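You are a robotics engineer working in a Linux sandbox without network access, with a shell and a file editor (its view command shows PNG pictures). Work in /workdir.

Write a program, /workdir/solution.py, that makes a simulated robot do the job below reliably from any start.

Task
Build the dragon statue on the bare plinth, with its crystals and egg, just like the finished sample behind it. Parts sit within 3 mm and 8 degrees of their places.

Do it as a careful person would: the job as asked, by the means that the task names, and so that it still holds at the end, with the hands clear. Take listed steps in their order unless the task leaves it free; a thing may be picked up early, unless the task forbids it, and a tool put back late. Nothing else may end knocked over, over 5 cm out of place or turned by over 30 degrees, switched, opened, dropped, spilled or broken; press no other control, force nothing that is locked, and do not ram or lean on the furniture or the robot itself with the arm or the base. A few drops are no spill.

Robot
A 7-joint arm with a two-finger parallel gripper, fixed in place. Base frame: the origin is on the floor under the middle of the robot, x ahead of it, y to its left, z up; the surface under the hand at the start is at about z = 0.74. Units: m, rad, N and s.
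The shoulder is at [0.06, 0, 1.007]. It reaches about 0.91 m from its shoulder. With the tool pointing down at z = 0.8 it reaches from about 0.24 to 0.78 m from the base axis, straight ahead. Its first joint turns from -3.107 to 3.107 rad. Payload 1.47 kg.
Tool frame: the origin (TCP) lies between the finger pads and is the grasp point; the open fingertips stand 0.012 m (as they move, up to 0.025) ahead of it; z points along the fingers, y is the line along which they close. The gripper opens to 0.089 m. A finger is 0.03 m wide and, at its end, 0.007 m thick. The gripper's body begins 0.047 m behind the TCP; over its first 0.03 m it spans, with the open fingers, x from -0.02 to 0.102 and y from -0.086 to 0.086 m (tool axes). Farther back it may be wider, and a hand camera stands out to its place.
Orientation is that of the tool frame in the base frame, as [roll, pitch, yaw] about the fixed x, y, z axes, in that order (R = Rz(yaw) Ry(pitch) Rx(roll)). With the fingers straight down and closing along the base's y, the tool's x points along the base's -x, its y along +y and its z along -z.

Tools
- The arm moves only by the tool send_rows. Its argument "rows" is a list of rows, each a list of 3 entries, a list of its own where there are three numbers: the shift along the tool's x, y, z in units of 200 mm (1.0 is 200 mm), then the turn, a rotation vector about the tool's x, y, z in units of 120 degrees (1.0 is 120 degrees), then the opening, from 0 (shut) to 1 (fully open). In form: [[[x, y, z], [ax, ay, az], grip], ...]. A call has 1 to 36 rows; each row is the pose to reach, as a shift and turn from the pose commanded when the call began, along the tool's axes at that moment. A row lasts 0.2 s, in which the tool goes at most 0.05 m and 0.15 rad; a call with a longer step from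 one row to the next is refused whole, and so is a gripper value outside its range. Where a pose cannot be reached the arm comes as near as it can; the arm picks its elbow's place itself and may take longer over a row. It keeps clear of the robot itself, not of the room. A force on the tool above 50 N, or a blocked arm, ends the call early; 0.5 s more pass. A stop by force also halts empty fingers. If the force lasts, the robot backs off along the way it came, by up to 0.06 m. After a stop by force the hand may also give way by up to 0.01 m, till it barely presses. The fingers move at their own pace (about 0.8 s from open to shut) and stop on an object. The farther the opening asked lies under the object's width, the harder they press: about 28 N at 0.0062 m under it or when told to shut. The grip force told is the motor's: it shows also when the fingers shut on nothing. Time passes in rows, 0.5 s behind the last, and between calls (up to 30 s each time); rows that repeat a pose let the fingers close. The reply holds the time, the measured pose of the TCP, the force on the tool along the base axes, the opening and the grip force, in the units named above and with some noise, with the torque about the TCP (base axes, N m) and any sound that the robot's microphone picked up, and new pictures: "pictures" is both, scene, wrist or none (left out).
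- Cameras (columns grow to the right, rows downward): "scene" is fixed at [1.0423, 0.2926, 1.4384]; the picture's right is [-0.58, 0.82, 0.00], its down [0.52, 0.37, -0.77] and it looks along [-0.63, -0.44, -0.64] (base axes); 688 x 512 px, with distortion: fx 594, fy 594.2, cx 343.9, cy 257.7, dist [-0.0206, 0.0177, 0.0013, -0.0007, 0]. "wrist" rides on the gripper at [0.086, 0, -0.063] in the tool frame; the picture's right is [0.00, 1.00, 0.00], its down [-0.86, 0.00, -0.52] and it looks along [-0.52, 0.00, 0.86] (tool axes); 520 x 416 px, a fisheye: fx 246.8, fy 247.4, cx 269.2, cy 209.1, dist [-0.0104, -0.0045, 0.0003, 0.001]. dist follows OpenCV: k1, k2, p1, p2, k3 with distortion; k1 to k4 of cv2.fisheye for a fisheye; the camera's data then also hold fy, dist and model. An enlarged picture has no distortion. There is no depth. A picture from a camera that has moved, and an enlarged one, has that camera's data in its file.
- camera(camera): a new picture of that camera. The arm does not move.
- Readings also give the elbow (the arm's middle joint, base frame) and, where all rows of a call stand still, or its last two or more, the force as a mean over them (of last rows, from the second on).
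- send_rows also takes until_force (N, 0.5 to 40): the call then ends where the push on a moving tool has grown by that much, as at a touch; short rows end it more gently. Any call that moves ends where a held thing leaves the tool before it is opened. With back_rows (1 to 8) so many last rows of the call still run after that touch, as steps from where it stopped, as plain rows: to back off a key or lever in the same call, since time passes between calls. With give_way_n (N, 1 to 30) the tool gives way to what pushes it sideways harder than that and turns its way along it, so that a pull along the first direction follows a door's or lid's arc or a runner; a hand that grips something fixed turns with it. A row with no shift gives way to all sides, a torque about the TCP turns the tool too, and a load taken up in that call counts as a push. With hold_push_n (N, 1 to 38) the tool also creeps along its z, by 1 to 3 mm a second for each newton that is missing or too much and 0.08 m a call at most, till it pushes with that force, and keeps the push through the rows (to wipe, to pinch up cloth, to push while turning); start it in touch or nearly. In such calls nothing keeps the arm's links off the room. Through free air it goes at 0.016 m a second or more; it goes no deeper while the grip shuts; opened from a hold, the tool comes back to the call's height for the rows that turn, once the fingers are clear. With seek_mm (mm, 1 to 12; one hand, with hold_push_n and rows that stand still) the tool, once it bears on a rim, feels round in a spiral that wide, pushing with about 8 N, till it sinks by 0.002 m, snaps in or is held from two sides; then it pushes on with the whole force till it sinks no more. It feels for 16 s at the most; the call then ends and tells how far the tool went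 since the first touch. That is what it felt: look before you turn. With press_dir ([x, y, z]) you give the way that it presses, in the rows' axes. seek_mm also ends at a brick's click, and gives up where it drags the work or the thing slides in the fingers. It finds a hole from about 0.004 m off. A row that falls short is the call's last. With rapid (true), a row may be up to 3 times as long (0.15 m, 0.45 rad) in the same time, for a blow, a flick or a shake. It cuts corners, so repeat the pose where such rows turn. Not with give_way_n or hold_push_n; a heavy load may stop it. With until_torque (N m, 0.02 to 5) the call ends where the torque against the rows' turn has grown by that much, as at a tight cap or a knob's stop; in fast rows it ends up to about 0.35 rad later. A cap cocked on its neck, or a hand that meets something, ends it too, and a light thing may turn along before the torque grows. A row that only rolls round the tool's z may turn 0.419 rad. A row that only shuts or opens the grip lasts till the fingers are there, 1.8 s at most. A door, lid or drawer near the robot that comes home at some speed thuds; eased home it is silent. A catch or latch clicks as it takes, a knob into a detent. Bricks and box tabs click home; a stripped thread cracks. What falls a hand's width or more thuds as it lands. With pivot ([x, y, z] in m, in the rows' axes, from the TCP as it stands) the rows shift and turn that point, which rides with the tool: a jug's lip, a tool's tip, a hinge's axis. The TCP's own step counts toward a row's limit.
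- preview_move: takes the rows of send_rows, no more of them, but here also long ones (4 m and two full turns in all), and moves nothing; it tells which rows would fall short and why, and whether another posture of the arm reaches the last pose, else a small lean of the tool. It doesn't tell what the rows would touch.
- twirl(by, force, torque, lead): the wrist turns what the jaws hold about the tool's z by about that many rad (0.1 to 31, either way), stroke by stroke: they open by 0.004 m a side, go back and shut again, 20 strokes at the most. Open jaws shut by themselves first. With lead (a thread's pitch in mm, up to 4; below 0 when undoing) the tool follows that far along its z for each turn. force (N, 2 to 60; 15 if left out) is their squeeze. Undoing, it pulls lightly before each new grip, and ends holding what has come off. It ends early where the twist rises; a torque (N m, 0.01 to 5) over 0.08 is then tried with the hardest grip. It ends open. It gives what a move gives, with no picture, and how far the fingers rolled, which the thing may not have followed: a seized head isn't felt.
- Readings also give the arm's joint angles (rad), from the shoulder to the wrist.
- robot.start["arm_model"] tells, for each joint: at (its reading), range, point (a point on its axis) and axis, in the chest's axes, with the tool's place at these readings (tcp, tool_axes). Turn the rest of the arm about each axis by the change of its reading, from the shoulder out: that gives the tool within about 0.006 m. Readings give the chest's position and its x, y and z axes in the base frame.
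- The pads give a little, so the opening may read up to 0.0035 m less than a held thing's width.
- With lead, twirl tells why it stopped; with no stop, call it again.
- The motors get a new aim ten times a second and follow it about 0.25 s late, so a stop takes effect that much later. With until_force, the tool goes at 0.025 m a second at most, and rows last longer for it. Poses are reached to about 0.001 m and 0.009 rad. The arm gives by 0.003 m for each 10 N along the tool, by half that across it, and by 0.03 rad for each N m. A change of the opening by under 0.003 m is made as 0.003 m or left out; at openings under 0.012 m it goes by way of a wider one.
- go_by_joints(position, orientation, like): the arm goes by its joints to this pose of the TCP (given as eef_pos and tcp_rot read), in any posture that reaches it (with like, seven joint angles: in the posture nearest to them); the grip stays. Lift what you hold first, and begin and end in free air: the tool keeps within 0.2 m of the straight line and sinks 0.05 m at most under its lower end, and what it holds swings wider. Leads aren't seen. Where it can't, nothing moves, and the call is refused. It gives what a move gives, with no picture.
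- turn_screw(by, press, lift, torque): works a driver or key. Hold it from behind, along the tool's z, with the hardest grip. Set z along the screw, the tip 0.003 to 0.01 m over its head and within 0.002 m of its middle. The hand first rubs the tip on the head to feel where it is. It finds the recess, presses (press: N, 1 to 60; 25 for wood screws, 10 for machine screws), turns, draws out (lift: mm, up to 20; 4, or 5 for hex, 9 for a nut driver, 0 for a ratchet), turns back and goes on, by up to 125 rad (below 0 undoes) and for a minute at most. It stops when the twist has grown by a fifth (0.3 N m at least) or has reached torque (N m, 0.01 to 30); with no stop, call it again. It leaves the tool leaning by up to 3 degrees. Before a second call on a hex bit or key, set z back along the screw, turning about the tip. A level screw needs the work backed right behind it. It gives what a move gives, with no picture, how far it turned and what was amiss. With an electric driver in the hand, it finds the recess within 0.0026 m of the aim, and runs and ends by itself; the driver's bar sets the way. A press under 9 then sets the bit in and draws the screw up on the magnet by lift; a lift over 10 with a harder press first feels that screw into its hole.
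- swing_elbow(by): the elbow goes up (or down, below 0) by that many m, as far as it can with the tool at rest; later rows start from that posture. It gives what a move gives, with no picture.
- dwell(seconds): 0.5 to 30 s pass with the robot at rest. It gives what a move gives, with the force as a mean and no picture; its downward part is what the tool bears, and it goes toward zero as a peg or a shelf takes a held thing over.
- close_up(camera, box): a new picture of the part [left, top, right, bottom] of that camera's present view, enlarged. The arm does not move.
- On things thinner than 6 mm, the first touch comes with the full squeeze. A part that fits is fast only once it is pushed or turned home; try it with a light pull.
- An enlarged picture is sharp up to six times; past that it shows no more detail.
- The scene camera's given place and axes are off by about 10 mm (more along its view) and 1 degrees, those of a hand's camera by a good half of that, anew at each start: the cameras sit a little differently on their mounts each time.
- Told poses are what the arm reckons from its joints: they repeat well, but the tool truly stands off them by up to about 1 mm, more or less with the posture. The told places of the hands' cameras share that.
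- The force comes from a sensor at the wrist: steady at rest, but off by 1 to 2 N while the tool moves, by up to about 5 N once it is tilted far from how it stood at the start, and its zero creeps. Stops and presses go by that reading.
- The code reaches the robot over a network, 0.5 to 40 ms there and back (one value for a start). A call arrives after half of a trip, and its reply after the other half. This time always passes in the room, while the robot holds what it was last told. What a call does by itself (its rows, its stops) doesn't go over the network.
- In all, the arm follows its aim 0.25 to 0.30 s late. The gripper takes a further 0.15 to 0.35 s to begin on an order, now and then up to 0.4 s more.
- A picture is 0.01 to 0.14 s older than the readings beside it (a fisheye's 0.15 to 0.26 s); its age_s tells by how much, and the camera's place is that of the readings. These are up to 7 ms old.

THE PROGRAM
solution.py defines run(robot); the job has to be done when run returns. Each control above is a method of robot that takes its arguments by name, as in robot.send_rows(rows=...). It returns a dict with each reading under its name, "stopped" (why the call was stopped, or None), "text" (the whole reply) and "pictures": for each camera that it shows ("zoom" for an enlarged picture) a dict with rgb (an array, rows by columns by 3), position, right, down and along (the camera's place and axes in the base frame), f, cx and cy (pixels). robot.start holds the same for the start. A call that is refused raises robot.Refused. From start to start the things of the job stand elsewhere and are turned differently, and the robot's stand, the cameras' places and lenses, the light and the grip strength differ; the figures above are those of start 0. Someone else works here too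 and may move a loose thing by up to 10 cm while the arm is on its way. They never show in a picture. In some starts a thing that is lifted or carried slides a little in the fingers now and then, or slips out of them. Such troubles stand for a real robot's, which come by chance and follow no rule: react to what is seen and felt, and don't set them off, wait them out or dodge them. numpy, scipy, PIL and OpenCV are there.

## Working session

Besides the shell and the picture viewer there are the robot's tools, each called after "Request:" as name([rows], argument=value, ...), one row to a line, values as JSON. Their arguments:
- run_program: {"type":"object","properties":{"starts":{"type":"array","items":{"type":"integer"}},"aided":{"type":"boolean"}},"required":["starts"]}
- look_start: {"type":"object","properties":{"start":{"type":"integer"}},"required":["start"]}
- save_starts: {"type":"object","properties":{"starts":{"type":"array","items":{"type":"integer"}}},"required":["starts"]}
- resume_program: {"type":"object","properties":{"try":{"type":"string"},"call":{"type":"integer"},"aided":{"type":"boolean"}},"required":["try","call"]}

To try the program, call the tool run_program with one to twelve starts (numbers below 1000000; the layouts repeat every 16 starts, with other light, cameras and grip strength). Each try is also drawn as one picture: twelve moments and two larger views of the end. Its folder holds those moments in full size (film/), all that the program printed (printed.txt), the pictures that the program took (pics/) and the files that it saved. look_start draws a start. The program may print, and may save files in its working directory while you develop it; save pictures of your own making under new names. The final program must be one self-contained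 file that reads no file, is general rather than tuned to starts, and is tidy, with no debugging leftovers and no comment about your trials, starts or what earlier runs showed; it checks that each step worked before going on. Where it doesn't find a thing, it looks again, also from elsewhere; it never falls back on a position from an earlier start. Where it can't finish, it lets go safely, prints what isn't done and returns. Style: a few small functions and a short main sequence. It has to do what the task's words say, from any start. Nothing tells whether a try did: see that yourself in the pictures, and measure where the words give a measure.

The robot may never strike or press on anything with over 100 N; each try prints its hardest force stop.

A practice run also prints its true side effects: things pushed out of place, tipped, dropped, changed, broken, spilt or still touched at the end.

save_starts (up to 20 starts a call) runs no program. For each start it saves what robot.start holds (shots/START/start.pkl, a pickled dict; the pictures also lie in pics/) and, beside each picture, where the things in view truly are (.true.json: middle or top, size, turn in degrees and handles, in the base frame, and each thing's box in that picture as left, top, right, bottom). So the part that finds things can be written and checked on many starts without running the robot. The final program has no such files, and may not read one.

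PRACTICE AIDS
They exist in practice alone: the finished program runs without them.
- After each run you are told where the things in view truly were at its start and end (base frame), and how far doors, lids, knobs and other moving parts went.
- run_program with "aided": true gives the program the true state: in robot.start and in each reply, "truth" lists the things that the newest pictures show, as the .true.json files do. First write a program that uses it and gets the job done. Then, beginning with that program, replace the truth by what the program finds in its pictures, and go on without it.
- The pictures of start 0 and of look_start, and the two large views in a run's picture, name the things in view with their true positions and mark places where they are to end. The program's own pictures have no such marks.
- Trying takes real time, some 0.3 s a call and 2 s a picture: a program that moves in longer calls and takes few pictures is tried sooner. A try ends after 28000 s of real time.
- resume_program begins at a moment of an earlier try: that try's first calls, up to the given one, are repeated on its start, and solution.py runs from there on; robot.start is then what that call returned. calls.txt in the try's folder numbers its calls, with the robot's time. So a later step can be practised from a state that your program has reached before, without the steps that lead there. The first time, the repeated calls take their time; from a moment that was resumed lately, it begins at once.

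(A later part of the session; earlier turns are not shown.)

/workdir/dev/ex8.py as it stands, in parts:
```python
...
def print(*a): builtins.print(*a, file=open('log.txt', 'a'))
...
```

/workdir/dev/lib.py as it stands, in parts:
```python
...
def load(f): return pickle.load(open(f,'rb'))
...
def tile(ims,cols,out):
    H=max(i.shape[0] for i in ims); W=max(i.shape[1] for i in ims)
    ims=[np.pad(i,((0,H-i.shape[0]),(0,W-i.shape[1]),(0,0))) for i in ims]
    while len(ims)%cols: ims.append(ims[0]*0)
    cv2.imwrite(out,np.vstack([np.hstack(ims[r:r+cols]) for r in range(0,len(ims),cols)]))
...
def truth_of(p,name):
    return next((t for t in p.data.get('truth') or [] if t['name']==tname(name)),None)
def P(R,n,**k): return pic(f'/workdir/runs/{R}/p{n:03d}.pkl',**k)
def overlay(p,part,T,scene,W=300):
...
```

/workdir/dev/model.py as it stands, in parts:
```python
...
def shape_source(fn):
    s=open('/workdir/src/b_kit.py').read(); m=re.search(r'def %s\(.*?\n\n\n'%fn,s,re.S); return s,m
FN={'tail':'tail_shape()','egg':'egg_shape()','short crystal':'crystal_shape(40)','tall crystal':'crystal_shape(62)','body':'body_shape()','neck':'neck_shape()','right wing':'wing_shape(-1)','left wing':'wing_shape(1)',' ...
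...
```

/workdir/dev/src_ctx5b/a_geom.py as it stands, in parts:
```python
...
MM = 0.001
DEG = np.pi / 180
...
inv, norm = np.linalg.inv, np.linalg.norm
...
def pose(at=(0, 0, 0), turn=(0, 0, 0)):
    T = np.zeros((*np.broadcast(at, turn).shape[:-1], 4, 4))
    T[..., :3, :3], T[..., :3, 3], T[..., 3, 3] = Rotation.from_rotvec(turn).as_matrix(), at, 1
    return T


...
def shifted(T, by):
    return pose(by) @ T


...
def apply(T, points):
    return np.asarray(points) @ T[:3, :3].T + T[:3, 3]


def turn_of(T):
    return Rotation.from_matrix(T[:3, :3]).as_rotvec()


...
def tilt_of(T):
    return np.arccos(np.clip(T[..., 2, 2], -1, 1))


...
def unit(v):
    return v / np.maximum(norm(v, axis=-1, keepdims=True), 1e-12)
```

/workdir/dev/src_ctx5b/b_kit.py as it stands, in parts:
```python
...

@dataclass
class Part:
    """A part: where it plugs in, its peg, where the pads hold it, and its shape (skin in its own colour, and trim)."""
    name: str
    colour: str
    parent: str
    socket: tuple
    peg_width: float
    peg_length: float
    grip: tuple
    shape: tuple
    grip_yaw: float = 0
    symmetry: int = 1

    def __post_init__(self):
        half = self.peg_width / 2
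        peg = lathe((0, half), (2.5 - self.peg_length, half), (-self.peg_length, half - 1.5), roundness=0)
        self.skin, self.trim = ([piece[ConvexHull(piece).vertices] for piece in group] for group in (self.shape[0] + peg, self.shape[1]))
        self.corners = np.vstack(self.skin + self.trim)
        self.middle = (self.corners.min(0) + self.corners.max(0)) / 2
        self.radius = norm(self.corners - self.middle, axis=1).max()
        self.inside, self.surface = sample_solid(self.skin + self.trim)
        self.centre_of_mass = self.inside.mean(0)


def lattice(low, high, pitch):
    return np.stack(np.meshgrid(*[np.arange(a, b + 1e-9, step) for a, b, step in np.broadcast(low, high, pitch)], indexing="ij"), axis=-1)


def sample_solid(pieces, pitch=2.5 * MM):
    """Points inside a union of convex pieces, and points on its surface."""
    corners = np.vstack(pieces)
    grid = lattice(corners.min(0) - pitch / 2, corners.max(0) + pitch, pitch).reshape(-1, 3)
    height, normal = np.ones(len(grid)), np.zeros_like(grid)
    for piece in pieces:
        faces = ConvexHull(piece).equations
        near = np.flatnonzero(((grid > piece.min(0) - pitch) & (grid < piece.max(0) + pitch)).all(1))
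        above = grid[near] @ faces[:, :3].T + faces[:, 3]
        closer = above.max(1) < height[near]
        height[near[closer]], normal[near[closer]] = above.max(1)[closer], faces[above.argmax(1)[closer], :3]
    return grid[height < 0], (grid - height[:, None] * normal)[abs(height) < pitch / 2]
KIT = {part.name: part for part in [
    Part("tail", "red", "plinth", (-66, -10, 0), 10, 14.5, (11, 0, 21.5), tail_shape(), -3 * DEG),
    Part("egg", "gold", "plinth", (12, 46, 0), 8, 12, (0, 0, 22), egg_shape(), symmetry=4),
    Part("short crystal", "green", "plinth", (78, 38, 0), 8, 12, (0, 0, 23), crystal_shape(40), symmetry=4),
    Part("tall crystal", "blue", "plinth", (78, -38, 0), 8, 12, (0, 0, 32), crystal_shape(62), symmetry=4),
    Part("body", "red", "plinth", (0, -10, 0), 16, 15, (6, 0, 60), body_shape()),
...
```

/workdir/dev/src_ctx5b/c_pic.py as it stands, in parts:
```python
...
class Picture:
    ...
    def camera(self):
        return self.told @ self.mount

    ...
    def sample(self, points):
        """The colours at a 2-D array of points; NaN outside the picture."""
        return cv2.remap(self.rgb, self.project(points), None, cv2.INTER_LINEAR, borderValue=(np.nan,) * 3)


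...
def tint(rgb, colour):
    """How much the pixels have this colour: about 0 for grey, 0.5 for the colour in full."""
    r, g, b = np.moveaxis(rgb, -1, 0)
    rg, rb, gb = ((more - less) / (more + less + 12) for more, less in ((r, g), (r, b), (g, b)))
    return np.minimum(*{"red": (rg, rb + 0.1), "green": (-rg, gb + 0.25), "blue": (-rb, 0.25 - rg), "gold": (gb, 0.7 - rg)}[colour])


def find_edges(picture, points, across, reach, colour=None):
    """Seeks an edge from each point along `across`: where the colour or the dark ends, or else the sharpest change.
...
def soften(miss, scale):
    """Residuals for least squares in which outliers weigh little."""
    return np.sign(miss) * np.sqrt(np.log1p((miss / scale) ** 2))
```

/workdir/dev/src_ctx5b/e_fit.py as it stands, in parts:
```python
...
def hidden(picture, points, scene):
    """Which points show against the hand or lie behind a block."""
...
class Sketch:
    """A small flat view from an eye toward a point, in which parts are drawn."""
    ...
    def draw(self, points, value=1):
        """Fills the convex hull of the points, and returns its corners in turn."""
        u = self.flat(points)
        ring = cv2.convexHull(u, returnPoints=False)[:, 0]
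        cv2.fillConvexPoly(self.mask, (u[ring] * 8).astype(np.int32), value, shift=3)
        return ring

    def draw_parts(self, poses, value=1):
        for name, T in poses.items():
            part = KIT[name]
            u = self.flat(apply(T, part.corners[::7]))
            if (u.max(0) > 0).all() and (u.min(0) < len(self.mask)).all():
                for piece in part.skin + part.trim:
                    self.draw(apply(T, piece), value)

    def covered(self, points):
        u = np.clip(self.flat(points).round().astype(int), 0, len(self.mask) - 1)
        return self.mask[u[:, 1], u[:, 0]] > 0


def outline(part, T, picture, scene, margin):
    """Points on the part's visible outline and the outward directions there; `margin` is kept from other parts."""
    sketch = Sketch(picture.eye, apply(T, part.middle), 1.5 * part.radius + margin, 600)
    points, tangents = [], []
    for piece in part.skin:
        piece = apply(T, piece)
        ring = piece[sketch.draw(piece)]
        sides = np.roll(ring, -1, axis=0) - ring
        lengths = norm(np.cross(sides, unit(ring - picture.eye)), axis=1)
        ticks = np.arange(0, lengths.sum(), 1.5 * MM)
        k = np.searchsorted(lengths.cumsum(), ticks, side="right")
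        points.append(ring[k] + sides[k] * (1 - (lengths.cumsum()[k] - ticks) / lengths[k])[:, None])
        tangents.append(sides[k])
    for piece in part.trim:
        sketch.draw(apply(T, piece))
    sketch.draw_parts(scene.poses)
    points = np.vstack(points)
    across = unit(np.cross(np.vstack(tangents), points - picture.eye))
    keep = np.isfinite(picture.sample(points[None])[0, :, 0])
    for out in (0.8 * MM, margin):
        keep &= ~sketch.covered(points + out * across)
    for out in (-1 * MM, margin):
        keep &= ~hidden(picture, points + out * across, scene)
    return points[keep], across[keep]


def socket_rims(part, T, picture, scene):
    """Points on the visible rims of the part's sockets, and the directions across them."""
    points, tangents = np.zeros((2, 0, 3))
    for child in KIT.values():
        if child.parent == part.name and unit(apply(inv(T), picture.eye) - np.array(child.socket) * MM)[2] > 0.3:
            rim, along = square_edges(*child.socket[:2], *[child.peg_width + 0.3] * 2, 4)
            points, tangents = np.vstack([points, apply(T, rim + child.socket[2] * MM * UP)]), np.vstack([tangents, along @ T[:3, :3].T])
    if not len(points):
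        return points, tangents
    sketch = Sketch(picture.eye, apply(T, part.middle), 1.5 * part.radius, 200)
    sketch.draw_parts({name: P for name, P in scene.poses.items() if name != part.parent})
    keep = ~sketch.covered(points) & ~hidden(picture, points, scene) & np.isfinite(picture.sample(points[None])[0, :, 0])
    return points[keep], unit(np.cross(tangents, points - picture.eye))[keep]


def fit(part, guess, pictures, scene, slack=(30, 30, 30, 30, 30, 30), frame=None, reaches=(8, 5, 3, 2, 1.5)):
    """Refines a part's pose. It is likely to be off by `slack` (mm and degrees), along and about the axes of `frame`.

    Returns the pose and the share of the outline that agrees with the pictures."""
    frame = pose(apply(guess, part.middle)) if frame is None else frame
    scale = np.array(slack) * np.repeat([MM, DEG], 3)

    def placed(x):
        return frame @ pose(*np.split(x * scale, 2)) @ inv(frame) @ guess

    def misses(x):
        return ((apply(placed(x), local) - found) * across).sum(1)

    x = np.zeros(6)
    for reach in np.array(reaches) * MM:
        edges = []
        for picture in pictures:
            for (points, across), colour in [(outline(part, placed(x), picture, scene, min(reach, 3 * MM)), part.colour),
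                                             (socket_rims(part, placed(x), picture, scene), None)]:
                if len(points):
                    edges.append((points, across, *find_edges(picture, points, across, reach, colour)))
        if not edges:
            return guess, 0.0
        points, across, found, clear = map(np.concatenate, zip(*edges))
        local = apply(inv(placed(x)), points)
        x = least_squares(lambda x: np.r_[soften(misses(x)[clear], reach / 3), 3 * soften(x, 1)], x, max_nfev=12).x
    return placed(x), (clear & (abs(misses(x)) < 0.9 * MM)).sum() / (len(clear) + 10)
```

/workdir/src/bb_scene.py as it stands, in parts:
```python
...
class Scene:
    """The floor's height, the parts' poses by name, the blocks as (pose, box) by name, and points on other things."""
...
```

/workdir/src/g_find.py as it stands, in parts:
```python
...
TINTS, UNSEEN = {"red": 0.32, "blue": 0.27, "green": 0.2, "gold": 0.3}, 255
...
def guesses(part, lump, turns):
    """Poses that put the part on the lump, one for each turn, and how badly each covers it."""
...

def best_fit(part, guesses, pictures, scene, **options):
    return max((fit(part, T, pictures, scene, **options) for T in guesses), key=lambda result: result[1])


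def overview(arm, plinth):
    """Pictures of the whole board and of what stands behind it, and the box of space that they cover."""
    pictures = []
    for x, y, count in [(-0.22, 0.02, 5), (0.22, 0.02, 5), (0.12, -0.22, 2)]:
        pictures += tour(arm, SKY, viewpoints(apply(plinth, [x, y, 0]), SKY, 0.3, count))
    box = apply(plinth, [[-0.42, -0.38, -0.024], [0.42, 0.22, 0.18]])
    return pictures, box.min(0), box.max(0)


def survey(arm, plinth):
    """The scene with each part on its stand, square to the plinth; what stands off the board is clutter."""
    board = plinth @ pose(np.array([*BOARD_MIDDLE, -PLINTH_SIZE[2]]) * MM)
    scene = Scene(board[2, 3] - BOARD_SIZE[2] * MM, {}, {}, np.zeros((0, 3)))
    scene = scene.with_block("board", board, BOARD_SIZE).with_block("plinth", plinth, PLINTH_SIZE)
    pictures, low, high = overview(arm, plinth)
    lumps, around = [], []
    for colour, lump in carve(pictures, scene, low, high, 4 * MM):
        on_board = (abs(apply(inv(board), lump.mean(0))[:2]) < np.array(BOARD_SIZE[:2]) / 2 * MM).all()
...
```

```bash
cd /workdir && python3 - <<'EOF'
p='src/b_kit.py'; s=open(p).read()
s=s.replace('''        self.skin, self.trim = ([piece[ConvexHull(piece).vertices] for piece in group] for group in (self.shape[0] + peg, self.shape[1]))
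        self.corners = np.vstack(self.skin + self.trim)''','''        self.skin, self.trim, self.peg = ([piece[ConvexHull(piece).vertices] for piece in group] for group in (*self.shape, peg))
        self.pieces = self.skin + self.trim + self.peg
        self.corners = np.vstack(self.pieces)''').replace("sample_solid(self.skin + self.trim)","sample_solid(self.pieces)")
open(p,'w').write(s)
p='src/e_fit.py'; s=open(p).read()
s=s.replace("for piece in part.skin + part.trim:","for piece in part.pieces:")
a=s.index('def outline('); b=s.index('def socket_rims(')
s=s[:a]+'''    def trace(self, pieces, T):
        """Draws the pieces, and returns points all round each of them and the outward directions there."""
        points, tangents, eye = [], [], self.camera[:3, 3]
        for piece in pieces:
            piece = apply(T, piece)
            ring = piece[self.draw(piece)]
            sides = np.roll(ring, -1, axis=0) - ring
            lengths = norm(np.cross(sides, unit(ring - eye)), axis=1)
            ticks = np.arange(0, lengths.sum(), 1.5 * MM)
            k = np.searchsorted(lengths.cumsum(), ticks, side="right")
            points.append(ring[k] + sides[k] * (1 - (lengths.cumsum()[k] - ticks) / lengths[k])[:, None])
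            tangents.append(sides[k])
        return np.vstack(points), unit(np.cross(np.vstack(tangents), np.vstack(points) - eye))


def contours(part, T, picture, scene, margin):
    """The visible edges of the skin, the peg and the sockets, as (points, directions across, colour within)."""
    sketch = Sketch(picture.eye, apply(T, part.middle), 1.5 * part.radius + margin, 600)
    sketch.draw_parts(scene.poses)
    for piece in part.trim:
        sketch.draw(apply(T, piece))
    for pieces, colour in ((part.skin, part.colour), (part.peg, None)):
        points, across = sketch.trace(pieces, T)
        keep = np.isfinite(picture.sample(points[None])[0, :, 0])
        for out in (0.8 * MM, margin):
            keep &= ~sketch.covered(points + out * across)
        for out in (-1 * MM, margin):
            keep &= ~hidden(picture, points + out * across, scene)
        yield points[keep], across[keep], colour
    yield *socket_rims(part, T, picture, scene), None


'''+s[b:]
s=s.replace('''        return self.mask[u[:, 1], u[:, 0]] > 0


    def trace''','''        return self.mask[u[:, 1], u[:, 0]] > 0

    def trace''')
a=s.index('def fit(')
s=s[:a]+'''@dataclass
class Fit:
    """A pose, and how many points of the outline agree with the pictures and how many don't."""
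    pose: np.ndarray
    hits: int = 0
    misses: int = 0

    @property
    def share(self):
        return self.hits / (self.hits + self.misses + 10)

    @property
    def score(self):
        return self.hits - self.misses / 2


def fit(part, guess, pictures, scene, slack=(30, 30, 30, 30, 30, 30), frame=None, reaches=(8, 5, 3, 2, 1.5), held=False):
    """Refines a part's pose. It is likely to be off by `slack` (mm and degrees), along and about the axes of `frame`.

    A held part's pose is in the tool's frame; a small shift between the camera and the arm is then fitted with it."""
    frame = pose(apply(guess, part.middle)) if frame is None else frame
    scale = np.r_[slack, [2 * held] * 3] * np.repeat([MM, DEG, MM], 3)

    def placed(x):
        return frame @ pose(*np.split(x * scale, 3)[:2]) @ inv(frame) @ guess

    def errors(x):
        return ((apply(placed(x), local) - found) * across).sum(1) + drift @ (x * scale)[6:]

    x = np.zeros(9)
    for reach in np.array(reaches) * MM:
        edges = []
        for picture in pictures:
            base = picture.tcp if held else np.eye(4)
            T = shifted(base @ placed(x), (x * scale)[6:])
            for points, normals, colour in contours(part, T, picture, scene, min(reach, 3 * MM)):
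                if len(points):
                    seen, clear = find_edges(picture, points, normals, reach, colour)
                    edges.append((apply(inv(T), points), apply(inv(base), seen), normals @ base[:3, :3], normals, clear))
        if not edges:
            return Fit(guess)
        local, found, across, drift, clear = map(np.concatenate, zip(*edges))
        x = least_squares(lambda x: np.r_[soften(errors(x)[clear], reach / 3), 3 * soften(x, 1)], x, max_nfev=12).x
    good = clear & (abs(errors(x)) < 0.9 * MM)
    result = Fit(placed(x), good.sum(), (~good).sum()); result.shift = (x * scale)[6:]
    return result


'''
open(p,'w').write(s)
EOF
cat > dev/t33.py <<'EOF'
exec(open('/workdir/dev/lib.py').read())
fix=load('/tmp/fix.pkl'); rng=np.random.default_rng(0); ims=[]
sel=eval(sys.argv[1]); names=sys.argv[2].split(',') if len(sys.argv)>2 else None
allr=[]
for s in range(54,62):
    R=f'021_start{s}'; rec=load(f'runs/{R}/rec.pkl'); line=[]
    def room(n):
        p=P(R,n); p.mount=inv(p.told)@fix[R][0]@p.told; return p
    for name,part in KIT.items():
        if name not in rec or (names and name not in names): continue
        r=rec[name]; sc=Scene(**r['others']); X0=inv(r['tool']); ps=[room(r['views'][k]) for k in sel]
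        pads=pose((0,0,.005))
        g=pads@pose(rng.normal(0,[1.5,0,2.5])*MM,(0,rng.normal(0,3)*DEG,0))@inv(pads)@X0
        f=fit(part,g,ps,sc,slack=(5,.5,8,2,10,2),frame=pads,held=True,reaches=(6,4,2.5,1.5,1.5))
        tip=np.array([0,0,-part.peg_length*MM]); e=(apply(f.pose,tip)-apply(X0,tip))/MM; a=turn_of(f.pose@inv(X0))/DEG
        t=truth_of(ps[-1],name); tt=t and t['tilt']-tilt_of(ps[-1].tcp@X0)/DEG
        allr.append((name,*e,*a,f.share,f.hits))
        if names: print(s,name,'tip',e,'turn',a,'%.2f'%f.share,f.hits,'shift',f.shift/MM,'true dtilt %.1f'%(tt or 0)); ims+=[overlay(p,part,shifted(p.tcp@f.pose,f.shift),sc,200) for p in ps]
for name in KIT:
    a=np.array([r[1:] for r in allr if r[0]==name])
    if len(a): print('%14s'%name,'med',np.median(a,0)[:6],'mad',np.median(abs(a),0)[:6],'share',np.percentile(a[:,6],[0,50]),'hits',a[:,7].min())
if ims: tile(ims,len(sel)*(8//len(sel)),'/tmp/m.png')
EOF
sed -i 's/^    if pl is not None: blocks\[.plinth.\]=block_under(pl,PLINTH_SIZE).*/&/' dev/lib.py; tail -22 dev/lib.py | head -8; time python3 dev/t33.py "[0,1,2,3,4]";  python3 dev/t33.py "[0,2,4]"
```

```text
def tname(n): return {'left wing': 'left dragon wing', 'right wing': 'right dragon wing'}.get(n, n if 'crystal' in n else 'dragon ' + n)
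def truth_in(p,name): return ([t for t in p.data['truth'] if t['name']==tname(name)]+[None])[0]
def show_pic(p,size=500):
    im=(255*(np.clip(p.rgb,0,255)/255)**.65).astype(np.uint8)[...,::-1].copy(); k=size/max(im.shape)
    return cv2.resize(im,None,fx=k,fy=k,interpolation=cv2.INTER_AREA if k<1 else cv2.INTER_CUBIC),k
def dots(im,u,col):
    for x,y in u: cv2.circle(im,(int(x*8),int(y*8)),7,col,-1,cv2.LINE_AA,3)
OFFS = {'tail': (-9.4, 17.6, 19.5), 'egg': (0, 0, 11.6), 'short crystal': (0, 0, 13.9), 'tall crystal': (0, 0, 25), 'body': (2.1, 0, 29.4), 'neck': (2.7, 0, 18.1),
          tail med [ 0.39 -0.05 -0.04  0.02  0.22  0.24] mad [0.62 1.11 0.88 1.75 0.4  0.51] share [0.85 0.87] hits 321.0
           egg med [-0.12  0.33 -0.36 -0.49 -0.05  0.03] mad [0.29 0.74 0.73 1.18 0.34 0.11] share [0.88 0.88] hits 93.0
 short crystal med [-0.    0.16  1.05 -0.3   0.02  0.03] mad [0.73 0.29 1.09 0.38 0.21 0.06] share [0.85 0.88] hits 87.0
  tall crystal med [-0.06 -0.02 -0.16  0.1   0.19 -0.04] mad [1.27 0.15 0.61 0.18 0.31 0.16] share [0.84 0.92] hits 172.0
          body med [ 0.01 -0.1   0.64  0.13 -0.28 -0.05] mad [0.76 0.24 0.71 0.16 0.37 0.12] share [0.86 0.87] hits 655.0
          neck med [-0.15 -0.1   0.6   0.03 -0.71  0.  ] mad [0.67 0.14 0.91 0.08 1.43 0.05] share [0.72 0.74] hits 31.0
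    right wing med [ 0.25 -0.25 -1.53  0.36 -0.49 -0.38] mad [0.56 0.46 1.53 0.82 0.49 0.76] share [0.26 0.91] hits 180.0
     left wing med [-0.07  0.28  0.52 -0.4   0.53 -0.69] mad [0.78 0.89 1.05 0.83 0.53 1.03] share [0.85 0.92] hits 394.0
          head med [ 0.05  0.15 -0.26 -0.19  0.26 -0.1 ] mad [0.38 0.15 0.41 0.19 0.45 0.11] share [0.87 0.88] hits 77.0
          tail med [ 0.39 -0.07 -0.07 -0.13  0.15  0.23] mad [0.67 1.16 0.76 1.76 0.5  0.56] share [0.85 0.86] hits 196.0
           egg med [-0.11  0.3  -0.38 -0.44  0.01  0.  ] mad [0.26 0.58 0.74 0.84 0.49 0.02] share [0.8  0.85] hits 45.0
 short crystal med [-0.05  0.12  1.13 -0.23 -0.2   0.03] mad [0.81 0.22 1.19 0.33 0.43 0.08] share [0.77 0.84] hits 49.0
  tall crystal med [-0.09 -0.08 -0.31  0.1  -0.04  0.09] mad [1.2  0.13 0.6  0.13 0.44 0.16] share [0.8  0.88] hits 91.0
          body med [ 0.06 -0.01  0.55  0.09 -0.3   0.  ] mad [0.7  0.18 0.69 0.18 0.35 0.08] share [0.83 0.88] hits 394.0
          neck med [-0.14 -0.06  0.68  0.11 -0.8   0.05] mad [1.   0.2  0.97 0.21 1.4  0.06] share [0.66 0.71] hits 20.0
    right wing med [ 0.26 -0.3  -0.26  0.36 -0.52 -0.31] mad [0.55 0.43 1.04 0.78 0.52 0.86] share [0.34 0.9 ] hits 163.0
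     left wing med [-0.04  0.24  0.35 -0.35  0.61 -0.64] mad [0.72 0.75 0.88 0.74 0.61 1.1 ] share [0.84 0.94] hits 243.0
          head med [ 0.02  0.14 -0.19 -0.25  0.29 -0.09] mad [0.23 0.14 0.61 0.25 0.32 0.15] share [0.83 0.86] hits 58.0
real	0m22.627s
user	0m22.839s
sys	0m0.305s
```

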